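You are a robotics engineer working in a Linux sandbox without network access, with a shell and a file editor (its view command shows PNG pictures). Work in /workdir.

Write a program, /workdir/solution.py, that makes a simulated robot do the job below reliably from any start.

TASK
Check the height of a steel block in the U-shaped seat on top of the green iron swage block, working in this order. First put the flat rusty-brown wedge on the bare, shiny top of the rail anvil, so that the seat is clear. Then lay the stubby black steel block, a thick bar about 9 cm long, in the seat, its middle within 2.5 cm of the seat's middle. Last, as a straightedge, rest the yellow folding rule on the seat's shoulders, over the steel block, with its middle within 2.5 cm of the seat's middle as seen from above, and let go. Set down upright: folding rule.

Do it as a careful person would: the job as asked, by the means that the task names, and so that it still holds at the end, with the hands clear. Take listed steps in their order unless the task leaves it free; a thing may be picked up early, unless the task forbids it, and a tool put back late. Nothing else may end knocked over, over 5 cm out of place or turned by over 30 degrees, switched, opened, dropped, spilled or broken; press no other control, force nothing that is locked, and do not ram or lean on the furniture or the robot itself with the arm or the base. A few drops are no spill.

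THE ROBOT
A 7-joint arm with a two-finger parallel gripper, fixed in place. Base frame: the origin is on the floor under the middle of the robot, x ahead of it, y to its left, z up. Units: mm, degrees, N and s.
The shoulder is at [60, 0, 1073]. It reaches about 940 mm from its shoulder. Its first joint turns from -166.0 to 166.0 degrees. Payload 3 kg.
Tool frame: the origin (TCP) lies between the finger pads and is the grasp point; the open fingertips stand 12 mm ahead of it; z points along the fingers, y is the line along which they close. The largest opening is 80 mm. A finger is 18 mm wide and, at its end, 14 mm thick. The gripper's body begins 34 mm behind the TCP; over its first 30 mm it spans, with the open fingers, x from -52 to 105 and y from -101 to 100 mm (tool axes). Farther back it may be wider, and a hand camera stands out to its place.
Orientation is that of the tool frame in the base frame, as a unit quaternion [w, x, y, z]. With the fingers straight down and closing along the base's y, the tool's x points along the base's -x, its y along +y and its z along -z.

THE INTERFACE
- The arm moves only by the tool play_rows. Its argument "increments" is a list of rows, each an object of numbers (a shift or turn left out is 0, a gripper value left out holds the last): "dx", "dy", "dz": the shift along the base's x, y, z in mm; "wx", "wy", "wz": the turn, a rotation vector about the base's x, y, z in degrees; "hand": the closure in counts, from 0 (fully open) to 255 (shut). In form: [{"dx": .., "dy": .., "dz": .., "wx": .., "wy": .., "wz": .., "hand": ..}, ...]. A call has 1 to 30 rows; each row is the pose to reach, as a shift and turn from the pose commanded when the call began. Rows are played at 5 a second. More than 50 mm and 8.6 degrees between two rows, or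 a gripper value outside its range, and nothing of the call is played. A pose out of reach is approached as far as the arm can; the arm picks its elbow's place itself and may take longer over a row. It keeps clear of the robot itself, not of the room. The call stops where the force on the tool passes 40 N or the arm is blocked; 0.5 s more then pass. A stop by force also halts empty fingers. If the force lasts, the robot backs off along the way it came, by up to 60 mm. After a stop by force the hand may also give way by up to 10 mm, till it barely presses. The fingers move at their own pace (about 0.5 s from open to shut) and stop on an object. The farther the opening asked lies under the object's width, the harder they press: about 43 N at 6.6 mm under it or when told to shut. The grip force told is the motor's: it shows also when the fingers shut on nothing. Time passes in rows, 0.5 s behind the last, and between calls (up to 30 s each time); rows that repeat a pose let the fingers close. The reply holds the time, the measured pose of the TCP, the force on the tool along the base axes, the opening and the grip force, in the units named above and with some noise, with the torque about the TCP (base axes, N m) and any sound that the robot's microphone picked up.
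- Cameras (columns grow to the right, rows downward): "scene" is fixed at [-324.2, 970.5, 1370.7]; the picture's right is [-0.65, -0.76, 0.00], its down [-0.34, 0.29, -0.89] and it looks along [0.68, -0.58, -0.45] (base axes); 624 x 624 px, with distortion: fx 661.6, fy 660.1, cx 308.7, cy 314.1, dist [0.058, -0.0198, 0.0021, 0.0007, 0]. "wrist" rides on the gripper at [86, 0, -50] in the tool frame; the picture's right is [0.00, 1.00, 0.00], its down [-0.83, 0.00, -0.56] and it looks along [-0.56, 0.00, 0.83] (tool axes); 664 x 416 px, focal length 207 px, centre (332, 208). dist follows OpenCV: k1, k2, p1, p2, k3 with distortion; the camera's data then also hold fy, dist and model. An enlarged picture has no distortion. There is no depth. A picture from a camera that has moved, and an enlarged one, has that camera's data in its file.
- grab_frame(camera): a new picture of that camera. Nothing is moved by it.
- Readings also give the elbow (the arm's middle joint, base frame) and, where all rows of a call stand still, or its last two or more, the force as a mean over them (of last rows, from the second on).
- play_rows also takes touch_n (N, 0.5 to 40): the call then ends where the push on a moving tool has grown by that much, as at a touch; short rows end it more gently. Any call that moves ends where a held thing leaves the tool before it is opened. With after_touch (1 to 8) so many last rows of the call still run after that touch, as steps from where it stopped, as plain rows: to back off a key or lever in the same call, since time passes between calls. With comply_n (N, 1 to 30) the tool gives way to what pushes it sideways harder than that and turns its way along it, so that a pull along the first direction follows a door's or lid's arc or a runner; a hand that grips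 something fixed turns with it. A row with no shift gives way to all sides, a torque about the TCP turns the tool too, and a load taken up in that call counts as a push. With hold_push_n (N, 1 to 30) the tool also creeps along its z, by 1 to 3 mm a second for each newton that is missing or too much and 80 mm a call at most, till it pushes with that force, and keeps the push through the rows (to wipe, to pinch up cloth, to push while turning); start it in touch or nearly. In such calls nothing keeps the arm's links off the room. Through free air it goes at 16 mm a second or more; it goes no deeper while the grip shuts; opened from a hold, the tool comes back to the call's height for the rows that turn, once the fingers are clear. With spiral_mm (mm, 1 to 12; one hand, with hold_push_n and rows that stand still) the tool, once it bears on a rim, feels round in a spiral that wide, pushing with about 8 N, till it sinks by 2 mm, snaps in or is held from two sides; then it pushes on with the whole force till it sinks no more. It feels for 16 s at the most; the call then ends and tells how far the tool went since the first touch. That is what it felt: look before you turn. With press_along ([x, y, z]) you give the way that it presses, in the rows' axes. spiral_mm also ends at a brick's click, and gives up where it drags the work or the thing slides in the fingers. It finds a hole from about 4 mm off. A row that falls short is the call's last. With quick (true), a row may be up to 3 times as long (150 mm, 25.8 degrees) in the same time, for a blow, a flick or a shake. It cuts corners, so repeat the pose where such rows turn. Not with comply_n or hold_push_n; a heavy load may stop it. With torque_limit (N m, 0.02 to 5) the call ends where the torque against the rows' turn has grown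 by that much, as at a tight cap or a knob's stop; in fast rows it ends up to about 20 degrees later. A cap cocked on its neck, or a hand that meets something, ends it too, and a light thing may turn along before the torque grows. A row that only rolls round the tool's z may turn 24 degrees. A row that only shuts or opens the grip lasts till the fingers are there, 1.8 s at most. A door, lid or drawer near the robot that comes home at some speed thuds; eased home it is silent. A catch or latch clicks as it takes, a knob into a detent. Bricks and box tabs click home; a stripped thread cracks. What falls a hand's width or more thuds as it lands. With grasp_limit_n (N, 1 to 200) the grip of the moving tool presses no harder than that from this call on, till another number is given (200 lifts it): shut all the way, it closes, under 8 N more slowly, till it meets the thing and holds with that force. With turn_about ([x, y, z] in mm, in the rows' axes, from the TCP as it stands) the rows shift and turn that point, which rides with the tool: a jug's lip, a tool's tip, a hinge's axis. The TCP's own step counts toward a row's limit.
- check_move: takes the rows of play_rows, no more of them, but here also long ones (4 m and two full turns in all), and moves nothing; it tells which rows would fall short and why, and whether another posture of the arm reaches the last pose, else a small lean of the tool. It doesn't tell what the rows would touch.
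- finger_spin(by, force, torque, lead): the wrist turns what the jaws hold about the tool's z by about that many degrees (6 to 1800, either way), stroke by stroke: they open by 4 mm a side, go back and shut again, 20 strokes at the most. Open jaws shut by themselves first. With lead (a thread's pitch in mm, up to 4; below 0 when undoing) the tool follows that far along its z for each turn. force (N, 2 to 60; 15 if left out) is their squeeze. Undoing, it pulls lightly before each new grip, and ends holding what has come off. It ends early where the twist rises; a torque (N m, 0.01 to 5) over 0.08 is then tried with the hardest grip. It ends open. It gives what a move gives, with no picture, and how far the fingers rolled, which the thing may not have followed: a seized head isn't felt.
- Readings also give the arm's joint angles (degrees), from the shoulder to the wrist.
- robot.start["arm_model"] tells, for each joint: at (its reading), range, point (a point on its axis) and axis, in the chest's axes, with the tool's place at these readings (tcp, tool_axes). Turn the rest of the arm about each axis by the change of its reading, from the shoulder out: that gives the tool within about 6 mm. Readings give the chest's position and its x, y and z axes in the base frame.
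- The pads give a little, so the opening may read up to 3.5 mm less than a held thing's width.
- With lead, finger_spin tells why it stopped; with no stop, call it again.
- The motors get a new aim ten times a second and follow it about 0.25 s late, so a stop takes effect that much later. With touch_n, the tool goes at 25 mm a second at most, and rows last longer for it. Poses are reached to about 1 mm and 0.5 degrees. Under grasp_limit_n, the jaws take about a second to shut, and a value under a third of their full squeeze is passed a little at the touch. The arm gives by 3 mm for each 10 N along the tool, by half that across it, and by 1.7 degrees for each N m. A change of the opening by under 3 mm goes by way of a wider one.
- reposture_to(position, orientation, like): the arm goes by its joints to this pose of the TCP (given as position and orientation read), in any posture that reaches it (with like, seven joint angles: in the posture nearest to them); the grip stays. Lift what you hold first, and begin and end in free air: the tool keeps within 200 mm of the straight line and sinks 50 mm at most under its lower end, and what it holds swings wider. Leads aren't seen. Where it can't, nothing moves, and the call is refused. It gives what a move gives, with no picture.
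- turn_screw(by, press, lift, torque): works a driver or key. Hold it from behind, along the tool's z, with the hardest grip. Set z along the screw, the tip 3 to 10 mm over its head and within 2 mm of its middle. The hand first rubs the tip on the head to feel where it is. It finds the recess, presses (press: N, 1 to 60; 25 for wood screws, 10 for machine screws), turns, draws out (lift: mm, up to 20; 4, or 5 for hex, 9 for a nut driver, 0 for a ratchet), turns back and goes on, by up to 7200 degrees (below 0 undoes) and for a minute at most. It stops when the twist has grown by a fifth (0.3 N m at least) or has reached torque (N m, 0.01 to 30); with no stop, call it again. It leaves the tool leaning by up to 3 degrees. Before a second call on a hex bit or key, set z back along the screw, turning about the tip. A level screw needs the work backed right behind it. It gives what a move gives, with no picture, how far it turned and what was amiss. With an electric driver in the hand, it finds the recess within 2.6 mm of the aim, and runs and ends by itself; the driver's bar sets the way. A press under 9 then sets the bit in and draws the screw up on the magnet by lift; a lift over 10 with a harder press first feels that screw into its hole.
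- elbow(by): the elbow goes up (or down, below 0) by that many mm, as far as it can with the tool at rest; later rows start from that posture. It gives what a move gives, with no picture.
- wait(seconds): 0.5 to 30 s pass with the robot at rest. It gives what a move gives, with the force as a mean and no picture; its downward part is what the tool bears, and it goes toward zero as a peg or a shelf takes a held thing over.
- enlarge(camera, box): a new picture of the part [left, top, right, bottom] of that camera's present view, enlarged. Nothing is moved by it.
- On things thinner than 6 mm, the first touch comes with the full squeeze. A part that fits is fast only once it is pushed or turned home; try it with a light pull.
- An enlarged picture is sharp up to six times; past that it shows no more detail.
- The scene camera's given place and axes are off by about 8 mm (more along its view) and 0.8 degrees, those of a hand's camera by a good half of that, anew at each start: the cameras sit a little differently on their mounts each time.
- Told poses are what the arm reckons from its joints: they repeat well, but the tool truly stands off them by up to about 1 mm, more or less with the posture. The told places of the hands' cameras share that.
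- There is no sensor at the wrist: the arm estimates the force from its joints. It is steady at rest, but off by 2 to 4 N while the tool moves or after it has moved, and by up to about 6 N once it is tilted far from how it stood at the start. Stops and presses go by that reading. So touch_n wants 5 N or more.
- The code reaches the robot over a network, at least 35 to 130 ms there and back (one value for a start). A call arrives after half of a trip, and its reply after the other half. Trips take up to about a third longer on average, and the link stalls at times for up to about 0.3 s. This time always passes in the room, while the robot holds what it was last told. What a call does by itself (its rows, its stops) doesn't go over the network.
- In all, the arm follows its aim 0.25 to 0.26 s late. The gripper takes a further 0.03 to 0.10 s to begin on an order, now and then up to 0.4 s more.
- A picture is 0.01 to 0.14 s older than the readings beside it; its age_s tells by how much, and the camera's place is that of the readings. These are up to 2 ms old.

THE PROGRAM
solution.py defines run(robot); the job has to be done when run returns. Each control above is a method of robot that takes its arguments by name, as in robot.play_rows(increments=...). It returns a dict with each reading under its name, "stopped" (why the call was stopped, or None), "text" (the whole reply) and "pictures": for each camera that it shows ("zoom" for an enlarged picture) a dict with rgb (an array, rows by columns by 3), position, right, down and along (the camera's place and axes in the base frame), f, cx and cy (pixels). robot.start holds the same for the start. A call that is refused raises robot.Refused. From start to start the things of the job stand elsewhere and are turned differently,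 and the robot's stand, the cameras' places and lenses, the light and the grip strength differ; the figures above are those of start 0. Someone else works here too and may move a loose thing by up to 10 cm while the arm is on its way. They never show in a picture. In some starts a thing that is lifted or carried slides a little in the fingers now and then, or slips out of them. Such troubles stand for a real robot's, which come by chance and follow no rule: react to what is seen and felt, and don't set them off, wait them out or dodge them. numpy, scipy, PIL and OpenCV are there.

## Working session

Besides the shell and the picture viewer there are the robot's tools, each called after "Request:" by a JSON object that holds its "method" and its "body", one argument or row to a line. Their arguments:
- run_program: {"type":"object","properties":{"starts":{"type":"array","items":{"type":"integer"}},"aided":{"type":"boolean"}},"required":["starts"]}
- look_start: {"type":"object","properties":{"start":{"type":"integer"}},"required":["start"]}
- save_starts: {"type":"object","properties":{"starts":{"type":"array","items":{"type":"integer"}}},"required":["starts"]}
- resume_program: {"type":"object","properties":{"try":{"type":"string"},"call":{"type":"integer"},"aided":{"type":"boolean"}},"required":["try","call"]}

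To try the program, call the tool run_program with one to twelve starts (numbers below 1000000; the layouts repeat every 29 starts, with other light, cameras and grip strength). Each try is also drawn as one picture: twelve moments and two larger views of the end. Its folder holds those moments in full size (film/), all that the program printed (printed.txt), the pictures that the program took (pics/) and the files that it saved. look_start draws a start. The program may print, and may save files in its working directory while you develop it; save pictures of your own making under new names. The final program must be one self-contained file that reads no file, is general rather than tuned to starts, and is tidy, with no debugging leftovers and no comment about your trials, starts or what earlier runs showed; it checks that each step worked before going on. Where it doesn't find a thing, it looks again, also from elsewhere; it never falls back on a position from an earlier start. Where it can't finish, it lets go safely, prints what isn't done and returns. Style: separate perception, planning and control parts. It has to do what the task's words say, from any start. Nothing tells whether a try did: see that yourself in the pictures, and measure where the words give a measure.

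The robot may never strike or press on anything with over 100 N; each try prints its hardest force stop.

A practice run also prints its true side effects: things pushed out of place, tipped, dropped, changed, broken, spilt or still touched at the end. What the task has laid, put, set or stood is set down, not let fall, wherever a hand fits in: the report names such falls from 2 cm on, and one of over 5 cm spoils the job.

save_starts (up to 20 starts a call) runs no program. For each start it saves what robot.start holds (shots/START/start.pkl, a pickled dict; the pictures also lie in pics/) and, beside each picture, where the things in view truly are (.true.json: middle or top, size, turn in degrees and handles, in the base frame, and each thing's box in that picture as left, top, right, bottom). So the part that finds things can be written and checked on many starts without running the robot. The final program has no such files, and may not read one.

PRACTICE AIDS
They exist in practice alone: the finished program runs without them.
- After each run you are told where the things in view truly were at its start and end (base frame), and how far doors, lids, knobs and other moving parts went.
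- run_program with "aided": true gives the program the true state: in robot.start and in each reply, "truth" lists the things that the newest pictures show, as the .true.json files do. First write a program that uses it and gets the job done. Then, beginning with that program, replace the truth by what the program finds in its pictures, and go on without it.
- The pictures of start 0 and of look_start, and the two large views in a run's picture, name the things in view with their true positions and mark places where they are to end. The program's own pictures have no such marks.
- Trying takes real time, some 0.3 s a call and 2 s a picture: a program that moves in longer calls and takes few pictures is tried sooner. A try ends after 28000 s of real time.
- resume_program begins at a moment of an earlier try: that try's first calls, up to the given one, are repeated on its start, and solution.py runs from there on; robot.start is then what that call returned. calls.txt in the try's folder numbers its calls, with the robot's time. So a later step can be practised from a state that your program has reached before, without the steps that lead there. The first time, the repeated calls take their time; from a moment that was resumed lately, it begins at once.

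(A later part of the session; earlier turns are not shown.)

Request:
{"method": "run_program", "body": {
  "starts": [4,46,32],
  "aided": true
}}

```text
start 4: the program ran to its end; ended at 273 s after 194 calls; force stops 0; side effects: none; picture: runs/012_start4/film.png
truly, at the start (base frame, mm): rusty wedge middle [311.0, 445.0, 1019.0], turned 135.0 degrees; anvil face top [306.0, 665.0, 845.0], turned 92.0 degrees; stubby steel bar middle [547.0, 471.0, 718.0], turned 135.0 degrees; swage groove top [311.0, 445.0, 985.0], turned 92.0 degrees; folding rule middle [792.0, 226.0, 722.0], turned 135.0 degrees; swage block middle [312.0, 424.0, 931.0], turned 92.0 degrees
truly, at the end (base frame, mm): rusty wedge middle [304.0, 659.0, 849.0], turned -89.0 degrees; anvil face top [306.0, 665.0, 845.0], turned 92.0 degrees; stubby steel bar middle [331.0, 446.0, 997.0], turned -178.0 degrees; swage groove top [311.0, 445.0, 985.0], turned 92.0 degrees; folding rule middle [313.0, 440.0, 1032.0], turned -88.0 degrees; swage block middle [312.0, 424.0, 930.0], turned 92.0 degrees
truly, parts that move: chain link turns from 0 (shut) to 80 (open) degrees: 0 at the start, 0 to 0 on the way, 0 at the end; chain link turns from 0 (shut) to 80 (open) degrees: 0 at the start, 0 to 0 on the way, 0 at the end; chain link turns from 0 (shut) to 80 (open) degrees: -3.7 at the start, -3.7 to -3.7 on the way, -3.7 at the end; chain link turns from 0 (shut) to 80 (open) degrees: -0.8 at the start, -0.8 to -0.8 on the way, -0.8 at the end; chain link turns from 0 (shut) to 80 (open) degrees: 1.7 at the start, 1.7 to 1.7 on the way, 1.7 at the end; chain link turns from 0 (shut) to 80 (open) degrees: 2.5 at the start, 2.5 to 2.5 on the way, 2.5 at the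 end; chain link turns from 0 (shut) to 80 (open) degrees: -5 at the start, -5 to -5 on the way, -5 at the end; chain link turns from 0 (shut) to 80 (open) degrees: -1 at the start, -1 to -1 on the way, -1 at the end

start 46: the program ran to its end; ended at 177 s after 133 calls; force stops 0; side effects: none; picture: runs/012_start46/film.png
truly, at the start (base frame, mm): rusty wedge middle [311.0, 445.0, 1019.0], turned 135.0 degrees; anvil face top [306.0, 665.0, 845.0], turned 92.0 degrees; stubby steel bar middle [547.0, 471.0, 718.0], turned 135.0 degrees; swage groove top [311.0, 445.0, 985.0], turned 92.0 degrees; folding rule middle [792.0, 226.0, 722.0], turned 135.0 degrees; swage block middle [312.0, 424.0, 931.0], turned 92.0 degrees
truly, at the end (base frame, mm): rusty wedge middle [304.0, 663.0, 849.0], turned -88.0 degrees; anvil face top [306.0, 665.0, 845.0], turned 92.0 degrees; stubby steel bar middle [616.0, 433.0, 718.0], turned 106.0 degrees; swage groove top [311.0, 445.0, 985.0], turned 92.0 degrees; folding rule middle [792.0, 226.0, 722.0], turned 135.0 degrees; swage block middle [312.0, 424.0, 931.0], turned 92.0 degrees
truly, parts that move: chain link turns from 0 (shut) to 80 (open) degrees: 0 at the start, 0 to 0 on the way, 0 at the end; chain link turns from 0 (shut) to 80 (open) degrees: 0 at the start, 0 to 0 on the way, 0 at the end; chain link turns from 0 (shut) to 80 (open) degrees: -3.7 at the start, -3.7 to -3.7 on the way, -3.7 at the end; chain link turns from 0 (shut) to 80 (open) degrees: -0.8 at the start, -0.8 to -0.8 on the way, -0.8 at the end; chain link turns from 0 (shut) to 80 (open) degrees: 1.7 at the start, 1.7 to 1.7 on the way, 1.7 at the end; chain link turns from 0 (shut) to 80 (open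) degrees: 2.5 at the start, 2.5 to 2.5 on the way, 2.5 at the end; chain link turns from 0 (shut) to 80 (open) degrees: -5 at the start, -5 to -5 on the way, -5 at the end; chain link turns from 0 (shut) to 80 (open) degrees: -1 at the start, -1 to -1 on the way, -1 at the end

start 32: the program ran to its end; ended at 443 s after 317 calls; force stops 0; side effects: none; picture: runs/012_start32/film.png
truly, at the start (base frame, mm): rusty wedge middle [410.0, -346.0, 1019.0], turned 45.0 degrees; anvil face top [629.0, -341.0, 845.0], turned 2.0 degrees; stubby steel bar middle [436.0, -583.0, 718.0], turned 45.0 degrees; swage groove top [409.0, -347.0, 985.0], turned 2.0 degrees; folding rule middle [191.0, -827.0, 722.0], turned 45.0 degrees; swage block middle [388.0, -347.0, 931.0], turned 2.0 degrees
truly, at the end (base frame, mm): rusty wedge middle [628.0, -338.0, 847.0], turned -178.0 degrees; anvil face top [629.0, -341.0, 845.0], turned 2.0 degrees; stubby steel bar middle [409.0, -335.0, 997.0], turned 92.0 degrees; swage groove top [409.0, -347.0, 985.0], turned 2.0 degrees; folding rule middle [405.0, -346.0, 1032.0], turned 2.0 degrees; swage block middle [388.0, -347.0, 930.0], turned 2.0 degrees
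truly, parts that move: chain link turns from 0 (shut) to 80 (open) degrees: 2 at the start, 2 to 2 on the way, 2 at the end; chain link turns from 0 (shut) to 80 (open) degrees: 2 at the start, 2 to 2 on the way, 2 at the end; chain link turns from 0 (shut) to 80 (open) degrees: -5 at the start, -5 to -5 on the way, -5 at the end; chain link turns from 0 (shut) to 80 (open) degrees: 2.5 at the start, 2.5 to 2.5 on the way, 2.5 at the end; chain link turns from 0 (shut) to 80 (open) degrees: -0.8 at the start, -0.8 to -0.8 on the way, -0.8 at the end; chain link turns from 0 (shut) to 80 (open) degrees: 1.7 at the start, 1.7 to 1.7 on the way, 1.7 at the end; chain link turns from 0 (shut) to 80 (open) degrees: -3.7 at the start, -3.7 to -3.7 on the way, -3.7 at the end; chain link turns from 0 (shut) to 80 (open) degrees: 0 at the start, 0 to 0 on the way, 0 at the end
```

```bash
cd /workdir && for d in runs/012_*; do echo == $d; cut -c1-210 $d/log.txt; done
```

```text
== runs/012_start32
10 47 54 measure_workplace True [ 409.4 -346.2  985.2] 704.9776072165703 [ 219.    0. -140.] [ 2.4 -0.4 17. ]
56 56 65 locate wedge 0.65 [ 1. -0. 34.] err [-0.4 -0.3  0.5 -0.1 -0.   0. ] tilt 2
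  hover wedge 0.52 [-0.5 -0.7 -0.  -0.   0.   0.3] err [-1.3 -0.5  0.5  0.2 -0.   0. ] tilt 2
56 63 77 pick wedge held [ 4.3 -0.2  8.7] lean 0 open 32.0 w 16.6 15.6 q [-44  -6   0 133   0  54 -89] room [46.]
  stop 65 81.8 carry:wedge stopped in row 9: the held thing left th [ 614.4 -338.7 1058.9] F [0.5, 2.5, -2.2] w 9.0 heard: thud
>> 65 The wedge: it slipped out of the fingers; trying again.
76 76 93 locate wedge 0.56 [ 139.   -2. -135.] err [ 0.6 -0.4  2.8 -1.4 -0.   0. ] tilt 178
  hover wedge 0.32 [ 0.6  0.1  0.  -0.  -0.   1.7] err [ 0.6 -1.1  2.8  0.3 -0.   0. ] tilt 178
>> 80 The wedge: it no longer lies where it was seen; trying again.
91 91 115 locate wedge 0.56 [ 139.   -2. -137.] err [ 0.7 -0.5  1.5 -1.1 -0.   0. ] tilt 178
  hover wedge 0.61 [ 0.3 -0.4  0.  -0.  -0.   0.8] err [ 0.2 -0.7  1.6 -0.3 -0.   0. ] tilt 178
91 98 127 pick wedge held [35.8 -0.3 14.9] lean 9 open 32.0 w 16.0 16.3 q [-39  33   0 104   8  52  34] room [14.]
98 101 135 carry [ 257.    0. -118.] q [-35  34  10  70 -10  85 -27]
103 103 137 pose_in_hand wedge slide [  0.4   0.1   9.3   0.  -10.   -0.1] err [  2.7   0.1  -2.9   0.2 -10.    0.2] tilt 171 0.49
  stop 104 142.4 set:wedge stopped in row 21: the force on the tool [ 666.3 -336.1  858.6] F [1.4, -0.4, 0.7] w 16.0
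116 116 156 locate wedge 0.68 [ 219.    2. -134.] err [-0.5 -1.2  4.1  1.3  0.   0. ] tilt 178
125 125 167 locate steel block 0.70 [  19. -237. -265.] err [ 1.1  0.5  2.3 -0.   0.  -0. ] tilt 0
138 138 179 locate steel block 0.72 [  18. -237. -264.] err [ 1.   0.6  3.6 -0.1  0.  -0. ] tilt 0
  hover steel block 0.00 [ 0.8  0.5 -0.  -0.   0.   1. ] err [ 53.6 -77.3  -0.2  -9.1   0.   -0. ] tilt 0
>> 142 The steel block: it no longer lies where it was seen; trying again.
157 157 204 locate steel block 0.76 [ -74. -232. -266.] err [ 0.8  0.1  1.3  0.4  0.  -0. ] tilt 0
  hover steel block 0.51 [ 3.   4.8  0.   0.  -0.   0.1] err [ 6.5  0.4 -0.2  0.5  0.  -0. ] tilt 0
157 164 219 pick steel block held [-27.9   0.1   1.1] lean 0 open 48.0 w 24.6 20.5 q [ -78   52   13   97  -19   33 -110] room [41.]
  stop 166 224.3 carry:steel block stopped in row 14: the held thing left t [ 330.8 -598.4 1101. ] F [0.4, 0.0, -0.7] w 16.6 heard: thud, thud
>> 166 The steel block: it slipped out of the fingers; trying again.
181 181 236 locate steel block 0.41 [-102. -310. -265.] err [ 0.6 -0.8  2.4  1.5 -0.   0. ] tilt 90
190 190 246 locate steel block 0.59 [-101. -310. -266.] err [ 1.  -1.1  1.5 -0.  -0.   0. ] tilt 90
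203 203 258 locate steel block 0.61 [-102. -310. -265.] err [ 0.5 -0.9  2.5  0.4  0.  -0. ] tilt 90
  hover steel block 0.46 [ 0.3 -0.3  0.   0.  -0.   0.1] err [ 0.3 -1.3 -0.2  0.5  0.  -0. ] tilt 90
203 210 272 pick steel block held [27.9  0.2  1.4] lean 0 open 48.0 w 25.9 19.5 q [ -67   54    0   90    0   36 -147] room [51.]
  stop 211 274.7 carry:steel block stopped in row 6: the held thing left th [ 323.9 -633.   749.1] F [-0.8, 1.8, -1.2] w 16.6
>> 211 The steel block: it slipped out of the fingers; trying again.
226 226 289 locate steel block 0.57 [-100. -310. -266.] err [ 1.1 -1.5  1.7  0.6  0.  -0. ] tilt 90
  hover steel block 0.45 [-0.5 -0.4  0.   0.  -0.  -0.6] err [ 0.7 -1.  -0.2 -0.   0.  -0. ] tilt 90
226 233 304 pick steel block held [28.1  0.5  0.9] lean 0 open 48.0 w 25.9 19.9 q [ -67   55    0   89    0   36 -147] room [51.]
233 236 312 carry [ 0. 40. 14.] q [ -51  -16    9  131    2   65 -135]
238 238 314 pose_in_hand steel block unclear
  stop 239 318.7 set:steel block stopped in row 18: the force on the tool [ 408.  -306.   998.4] F [-0.1, -0.4, -2.7] w 25.9
251 251 332 locate steel block 0.62 [ 1. 12. 16.] err [ 0.8 -0.9  4.3 -0.3 -0.  -0. ] tilt 93
260 260 345 locate folding rule 0.70 [-234. -472. -264.] err [ 1.  -0.4 -0.8 -0.1 -0.  -0. ] tilt 0
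273 273 362 locate folding rule 0.62 [-235. -472. -263.] err [ 1.  -0.2 -0.  -0.  -0.  -0. ] tilt 0
  hover folding rule 0.54 [-0.3 -0.5  0.   0.  -0.  -0.1] err [ 0.5 -0.3 -0.  -0.1 -0.  -0. ] tilt 0
273 280 378 pick folding rule held [46.2 -0.3 21.2] lean 20 open 42.5 w 17.0 18.7 q [ -74   76   -2   49  -21   46 -106] room [83.]
280 283 388 carry [48.  0. 51.] q [-45   4   9 107 -13  84 -34]
285 285 389 pose_in_hand folding rule unclear
  stop 286 393.7 set:folding rule stopped in row 17: the force on the tool [ 457.4 -344.4 1037. ] F [-0.7, 0.3, 0.7] w 17.0
298 298 406 locate folding rule 0.37 [-51.   0.  46.] err [-46.1  -0.1  -0.6  -0.2   0.   -0. ] tilt 2
307 307 420 locate folding rule 0.72 [-3.  0. 46.] err [ 1.5 -0.2 -1.3 -0.3  0.   0. ] tilt 2
316 316 435 locate folding rule 0.54 [-1.  0. 47.] err [ 3.2 -0.2 -0.2 -0.3  0.1 -0. ] tilt 2
>> 316 Done.
== runs/012_start4
10 47 56 measure_workplace True [310.5 443.8 985.2] 704.8023374860062 [ 218.   -0. -140.] [ 6.3  1.  -6.8]
56 56 65 locate wedge 0.66 [ 1. -0. 35.] err [ 0.3  0.1  0.9  0.1 -0.   0. ] tilt 2
  hover wedge 0.61 [ 0.5 -0.7 -0.  -0.  -0.   0.2] err [-0.6  0.3  0.9  0.4 -0.   0. ] tilt 2
56 63 79 pick wedge held [0.1 0.2 8.5] lean 0 open 32.0 w 16.3 19.9 q [ 57  -3   3 129   0  54 -75] room [46.]
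63 65 85 carry [ 218.    0. -123.] q [  59   30   14   79   -7   72 -198]
67 67 88 pose_in_hand wedge slide [-4.8 -0.2  4.1 -0.  -5.4 -0. ] err [ 1.8 -1.8 -1.2  0.3  5.5 -0.2] tilt 3 0.66
  stop 68 92.8 set:wedge stopped in row 19: the force on the tool [303.  661.1 859.9] F [-1.0, -0.1, 0.4] w 16.3
80 80 107 locate wedge 0.67 [ 215.    0. -133.] err [ 0.8 -1.   3.4  1.   0.   0. ] tilt 0
89 89 117 locate steel block 0.76 [  20. -237. -265.] err [ 0.9  0.1  2.2 -0.   0.  -0. ] tilt 0
102 102 128 locate steel block 0.76 [  20. -237. -264.] err [ 0.8  0.4  3.3 -0.1  0.  -0. ] tilt 0
  hover steel block 0.54 [-4.2  5.3  0.   0.   0.   0.3] err [ 7.5 -0.3 -0.4  0.2  0.  -0. ] tilt 0
102 109 143 pick steel block held [-28.1  -0.7   1.3] lean 0 open 48.0 w 24.6 25.7 q [ 16  60  30  90 -40  41 -71] room [52.]
109 112 151 carry [ -1. -40.  14.] q [  -6   -9   61  119    9   66 -132]
114 114 153 pose_in_hand steel block unclear
  stop 115 157.5 set:steel block stopped in row 18: the force on the tool [351.1 445.  999.5] F [-2.1, 1.9, -3.0] w 24.6
127 127 171 locate steel block 0.62 [  1. -19.  16.] err [ 1.7  0.6  4.2 -0.2 -0.  -0. ] tilt 2
136 136 182 locate folding rule 0.76 [-232. -473. -263.] err [ 2.1 -0.4 -0.3 -0.2 -0.  -0. ] tilt 0
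149 149 196 locate folding rule 0.67 [-232. -473. -264.] err [ 1.5 -0.6 -0.3 -0.1 -0.  -0. ] tilt 0
  hover folding rule 0.26 [0.  0.2 0.  0.  0.  0. ] err [ 1.6 -0.8 -0.2 -0.  -0.  -0. ] tilt 0
>> 153 The folding rule: it no longer lies where it was seen; trying again.
168 168 222 locate folding rule 0.73 [-232. -474. -264.] err [ 1.4 -0.8 -0.9 -0.1 -0.   0. ] tilt 0
  hover folding rule 0.29 [ 0.4 -0.3  0.  -0.  -0.  -0. ] err [ 0.9 -0.8 -0.2 -0.1 -0.   0. ] tilt 0
168 175 236 pick folding rule held [0.1 0.4 4.3] lean 0 open 42.5 w 16.8 24.6 q [18 70 -1 58  1 52 62] room [77.]
175 178 247 carry [-3. -0. 51.] q [ 36  -9  23 124   4  65 -34]
180 180 248 pose_in_hand folding rule unclear
  stop 181 252.5 set:folding rule stopped in row 18: the force on the tool [ 311.7  440.9 1036.7] F [-2.4, 0.3, -0.3] w 17.0
193 193 265 locate folding rule 0.45 [-4.  1. 44.] err [-0.1 -2.9 -2.4  0.5 -0.  -0. ] tilt 2
>> 193 Done.
== runs/012_start46
10 47 54 measure_workplace True [310.9 444.2 984.1] 705.9427473387518 [ 219.    0. -139.] [-3.5 -0.2  1.4]
56 56 63 locate wedge 0.67 [ 1. -1. 36.] err [-0.3 -0.3  0.7 -0.2 -0.  -0. ] tilt 2
  hover wedge 0.67 [ 0.9  0.2 -0.  -0.  -0.   0.5] err [-0.8 -1.   0.7  0.2 -0.  -0. ] tilt 2
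56 63 77 pick wedge held [ 0.1 -0.1  7.4] lean 0 open 32.0 w 16.2 30.3 q [ 56  -3   4 129   0  54 -75] room [47.]
63 65 83 carry [ 218.   -0. -124.] q [  59   30   15   78   -8   73 -198]
67 67 86 pose_in_hand wedge slide [-3.6  0.1  3.9  0.  -2.2  0.2] err [ 2.5 -0.1 -3.  -0.2  2.2  0.1] tilt 3 0.71
  stop 68 91.0 set:wedge stopped in row 20: the force on the tool [304.  663.  857.3] F [-0.2, -1.1, 1.0] w 16.2
80 80 105 locate wedge 0.66 [ 218.    0. -133.] err [ 0.6 -0.8  2.2  0.6  0.   0. ] tilt 0
89 89 117 locate steel block 0.74 [  19. -236. -265.] err [ 0.5  0.6  1.1 -0.3  0.  -0. ] tilt 0
102 102 128 locate steel block 0.73 [  19. -236. -264.] err [ 0.5  0.6  2.5 -0.1  0.   0. ] tilt 0
  hover steel block 0.40 [-1.9  3.1  0.   0.   0.  -0.1] err [ 4.1 -0.2  0.8 -0.2  0.   0. ] tilt 0
>> 106 The steel block: it no longer lies where it was seen; trying again.
121 121 152 locate steel block 0.74 [  19. -236. -262.] err [ 0.7  0.7  4.2 -0.2  0.   0. ] tilt 0
  hover steel block 0.44 [-1.2  2.5  0.   0.   0.  -0.1] err [ 3.3 -0.2  0.8 -0.3  0.   0. ] tilt 0
121 128 166 pick steel block held [-27.4   0.2   1. ] lean 0 open 48.0 w 24.5 41.9 q [ 16  60  30  89 -40  42 -71] room [54.]
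  stop 130 171.5 carry:steel block stopped in row 14: the held thing left t [ 564.1  453.4 1099.6] F [0.3, 0.3, 0.3] w 22.6 heard: thud
>> 130 The steel block: the arm stopped short (stopped in row 14: the held thing left the tool; the commanded pose is now the measured one); trying again.
>> 132 Stopped: it slipped out of the fingers.
>> 132 Not done: the steel block in the seat; the folding rule upright on the shoulders.
```

```bash
cd /workdir/dev; ls -la; cat build.sh; wc -l p*.py z_spy.py lib.py; cat p0_head.py p1a_view.py p1b_relief.py
```

```text
total 164
drwxr-xr-x 2 agent agent  4096 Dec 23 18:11 .
drwxr-xr-x 9 agent agent  4096 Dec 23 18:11 ..
-rw-r--r-- 1 agent agent  9062 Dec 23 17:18 aided.py
-rw-r--r-- 1 agent agent  2611 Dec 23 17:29 armdev.py
-rwxr-xr-x 1 agent agent   177 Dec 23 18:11 build.sh
-rw-r--r-- 1 agent agent  9236 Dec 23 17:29 collect.py
-rw-r--r-- 1 agent agent  3188 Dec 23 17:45 collect2.py
-rw-r--r-- 1 agent agent   711 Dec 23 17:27 data.py
-rw-r--r-- 1 agent agent  1659 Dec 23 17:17 kin.py
-rw-r--r-- 1 agent agent  2105 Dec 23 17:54 lib.py
-rw-r--r-- 1 agent agent  4705 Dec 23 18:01 mounts.pkl
-rw-r--r-- 1 agent agent  3001 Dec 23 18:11 p0_head.py
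-rw-r--r-- 1 agent agent  4774 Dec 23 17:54 p1a_view.py
-rw-r--r-- 1 agent agent  1446 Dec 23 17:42 p1b_relief.py
-rw-r--r-- 1 agent agent  7825 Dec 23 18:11 p1c_block.py
-rw-r--r-- 1 agent agent 11729 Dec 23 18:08 p1d_thing.py
-rw-r--r-- 1 agent agent  4826 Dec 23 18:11 p2a_kin.py
-rw-r--r-- 1 agent agent  7784 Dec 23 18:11 p2b_plan.py
-rw-r--r-- 1 agent agent  5203 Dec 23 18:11 p2c_work.py
-rw-r--r-- 1 agent agent  9811 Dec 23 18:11 p3_control.py
-rw-r--r-- 1 agent agent  6777 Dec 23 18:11 p4_job.py
-rw-r--r-- 1 agent agent   284 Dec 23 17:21 short.py
-rw-r--r-- 1 agent agent   906 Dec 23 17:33 t1.py
-rw-r--r-- 1 agent agent   522 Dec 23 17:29 t2.py
-rw-r--r-- 1 agent agent  2256 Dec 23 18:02 test_find.py
-rw-r--r-- 1 agent agent  4013 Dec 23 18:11 z_spy.py
#!/bin/sh
cd /workdir; cat dev/p0_head.py dev/p1*.py dev/p2*.py dev/p3*.py dev/p4*.py > final.py
cat final.py "$@" > solution.py; python3 -c "import solution" && wc -l final.py
  102 p0_head.py
  104 p1a_view.py
   26 p1b_relief.py
  176 p1c_block.py
  213 p1d_thing.py
   88 p2a_kin.py
  149 p2b_plan.py
  116 p2c_work.py
  216 p3_control.py
  143 p4_job.py
   73 z_spy.py
   36 lib.py
 1442 total
"""Check the height of a steel bar in the seat of a swage block.

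The wedge goes from the seat onto the rail anvil, the bar into the seat and the folding rule
upright across the seat's shoulders. Units are mm, degrees and N, in the robot's base frame.
"""
from dataclasses import dataclass, replace
from functools import cache
from itertools import combinations, product

import cv2
import numpy as np
from scipy import ndimage
from scipy.optimize import least_squares, minimize
from scipy.spatial import ConvexHull, cKDTree
from scipy.spatial.transform import Rotation


class Trouble(Exception):
    """Something keeps the job from being done."""


class Mishap(Exception):
    """A step went wrong and can be tried again; the thing is to be looked for near a place."""

    def __init__(self, message, place):
        super().__init__(message)
        self.place = place


# ------------------------------------------------------------------------------------------
# Geometry
# ------------------------------------------------------------------------------------------

X, Y, UP = np.eye(3)


def unit(vector):
    return vector / np.linalg.norm(vector, axis=-1, keepdims=True)


def heading(degrees):
    return np.array([np.cos(np.radians(degrees)), np.sin(np.radians(degrees)), 0.0])


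def bearing(vector):
    return np.degrees(np.arctan2(vector[..., 1], vector[..., 0]))


def turn(rotation_vector):
    return Rotation.from_rotvec(rotation_vector, degrees=True).as_matrix()


def level_axes(along):
    """Axes with x along the level part of a direction and z up."""
    x = unit(along * [1, 1, 0])
    return np.column_stack([x, np.cross(UP, x), UP])


def downward_axes(along):
    """Tool axes with x along the level part of a direction and the fingers straight down."""
    return level_axes(along) * [1, -1, -1]


@dataclass
class Pose:
    position: np.ndarray
    axes: np.ndarray

    def __matmul__(self, other):
        return Pose(self.to_outer(other.position), self.axes @ other.axes)

    def inverse(self):
        return Pose(-self.position @ self.axes, self.axes.T)

    def to_outer(self, points):
        return self.position + np.asarray(points, float) @ self.axes.T

    def to_inner(self, points):
        return (points - self.position) @ self.axes

    def shifted(self, shift):
        return Pose(self.position + shift, self.axes)

    def step_to(self, other):
        """The shift and the rotation vector that lead to another pose."""
        rotation = Rotation.from_matrix(other.axes @ self.axes.T).as_rotvec(degrees=True)
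        return np.r_[other.position - self.position, rotation]

    def stepped(self, step):
        return Pose(self.position + step[:3], turn(step[3:]) @ self.axes)


@dataclass
class Box:
    pose: Pose
    size: np.ndarray

    def distance(self, points):
        outside = np.abs(self.pose.to_inner(points)) - np.asarray(self.size) / 2
        return np.linalg.norm(np.maximum(outside, 0), axis=-1) + np.minimum(outside.max(-1), 0)


# ------------------------------------------------------------------------------------------
# Perception
# ------------------------------------------------------------------------------------------

@dataclass
class View:
    """A picture without distortion; the eye's axes are its right, its down and its depth."""
    image: np.ndarray
    eye: Pose
    focal: float
    centre: np.ndarray

    @classmethod
    def of(cls, picture):
        axes = np.column_stack([picture["right"], picture["down"], picture["along"]])
        eye = Pose(np.array(picture["position"], float), Rotation.from_matrix(axes).as_matrix())
        return cls(picture["rgb"].astype(np.float32), eye, picture["f"],
                   np.array([picture["cx"], picture["cy"]]) - 0.5)

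    def corrected(self, mount_error):
        return replace(self, eye=self.eye @ mount_error)

    def balanced(self, cast):
        return replace(self, image=self.image / cast)

    def project(self, points):
        local = self.eye.to_inner(points)
        return self.centre + self.focal * local[..., :2] / np.maximum(local[..., 2:], 1e-3)

    def sample(self, pixels, image=None):
        """The image at rows and columns of pixels, NaN outside."""
        image = self.image if image is None else image
        return cv2.remap(image, np.clip(pixels, -9, 9999).astype(np.float32), None,
                         cv2.INTER_LINEAR, borderValue=(np.nan,) * 3)

    def top_view(self, grid, height, image=None):
        """The image as it lies on a level plane, over the cells of a grid."""
        lens = np.array([[self.focal, 0, self.centre[0]], [0, self.focal, self.centre[1]],
                         [0, 0, 1]])
        corner = grid.points(0, 0, height) - self.eye.position
        plane = np.column_stack([grid.cell * grid.pose.axes[:, :2], corner])
        return cv2.warpPerspective(
            self.image if image is None else image, lens @ self.eye.axes.T @ plane,
            grid.counts, flags=cv2.INTER_LINEAR | cv2.WARP_INVERSE_MAP,
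            borderValue=(np.nan,) * 3)

    def softened(self, point, cell):
        """The image without the detail that is finer than a cell at that point."""
        pixels = cell * self.focal / self.eye.to_inner(point)[2]
        return cv2.GaussianBlur(self.image, (0, 0), max(0.5, 0.45 * pixels))


class Grid:
    """Square cells on a level rectangle round a pose."""

    def __init__(self, pose, size, cell):
        self.pose, self.cell = pose, cell
        self.counts = tuple(int(side / cell) | 1 for side in size)

    def points(self, columns, rows, heights):
        columns, rows, heights = np.broadcast_arrays(columns, rows, heights)
        offsets = (np.stack([columns, rows], -1) - np.array(self.counts) // 2) * self.cell
        level = self.pose.position[:2] + offsets @ self.pose.axes[:2, :2].T
        return np.concatenate([level, heights[..., None]], -1)


def mount_error(views, target):
    """How the hand camera truly stands to its told place: its rays to a feature must meet."""
    grid = Grid(Pose(target, np.eye(3)), (360, 360), 0.4)
    detector = cv2.SIFT_create(1500, contrastThreshold=0.015)
    features = []
    for view in views:
        plan = view.top_view(grid, target[2], np.sqrt(255 * view.image.mean(2)))
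        inside = cv2.erode(np.isfinite(plan).astype(np.uint8), np.ones((15, 15)))
        spots, codes = detector.detectAndCompute(np.nan_to_num(plan).astype(np.uint8), inside)
        if len(spots) > 1:
            points = grid.points(*np.array([spot.pt for spot in spots]).T, target[2])
            features.append((view.eye, unit(view.eye.to_inner(points)), codes))
    pairs = []
    for (eye, rays, codes), (other_eye, other_rays, other_codes) in combinations(features, 2):
        matches = [(best.queryIdx, best.trainIdx)
                   for best, second in cv2.BFMatcher().knnMatch(codes, other_codes, k=2)
                   if best.distance < 0.7 * second.distance]
        if matches:
            first, second = np.array(matches).T
            pairs.append((eye, rays[first], other_eye, other_rays[second]))

    def misses(step):
        error = Pose(step[:3], turn(step[3:]))
        gaps = [step / [15, 15, 15, 1.5, 1.5, 1.5]]
        for eye, rays, other_eye, other_rays in pairs:
            eye, other_eye = eye @ error, other_eye @ error
            normals = unit(np.cross(rays @ eye.axes.T, other_rays @ other_eye.axes.T))
            gaps.append(normals @ (eye.position - other_eye.position))
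        return np.concatenate(gaps)

    step = np.zeros(6)
    for tolerance in (5, 1.5, 0.5):
        step = least_squares(misses, step, loss="cauchy", f_scale=tolerance).x
    if np.sum(np.abs(misses(step)) < 1) < 100:
        return None
    return Pose(step[:3], turn(step[3:]))


def surface_points(views, target, size, cell, heights):
    """Points of the upward surfaces round a target: at their height the views look alike."""
    grid = Grid(Pose(target, np.eye(3)), (size, size), cell)
    patterns = []
    for view in views:
        grey = np.sqrt(view.softened(target, cell).mean(2))
        reach = 2.5 * cell * view.focal / view.eye.to_inner(target)[2]
        detail = grey - cv2.GaussianBlur(grey, (0, 0), reach)
        patterns.append(detail / np.sqrt(cv2.GaussianBlur(detail ** 2, (0, 0), reach) + 0.002))
    likeness = np.empty((len(heights), *grid.counts), np.float32)
    for layer, height in zip(likeness, heights):
        plans = np.array([view.top_view(grid, height, pattern)
                          for view, pattern in zip(views, patterns)])
        seen = np.isfinite(plans).sum(0)
        plans = np.nan_to_num(plans)
        energy = (plans ** 2).sum(0)
        shared = (plans.sum(0) ** 2 - energy) * (seen > 2) / np.float32(len(views) - 1)
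        layer[:] = (cv2.GaussianBlur(shared, (0, 0), 2.5)
                    / (cv2.GaussianBlur(energy, (0, 0), 2.5) + 0.1))
    best = likeness.argmax(0)
    level = ndimage.median_filter(best, 7)
    steady = ndimage.uniform_filter((np.abs(best - level) <= 2).astype(float), 7) > 0.75
    rows, columns = np.nonzero((likeness.max(0) > 0.5) & steady & (np.abs(best - level) <= 1))
    return grid.points(columns, rows, heights[best[rows, columns]])
```

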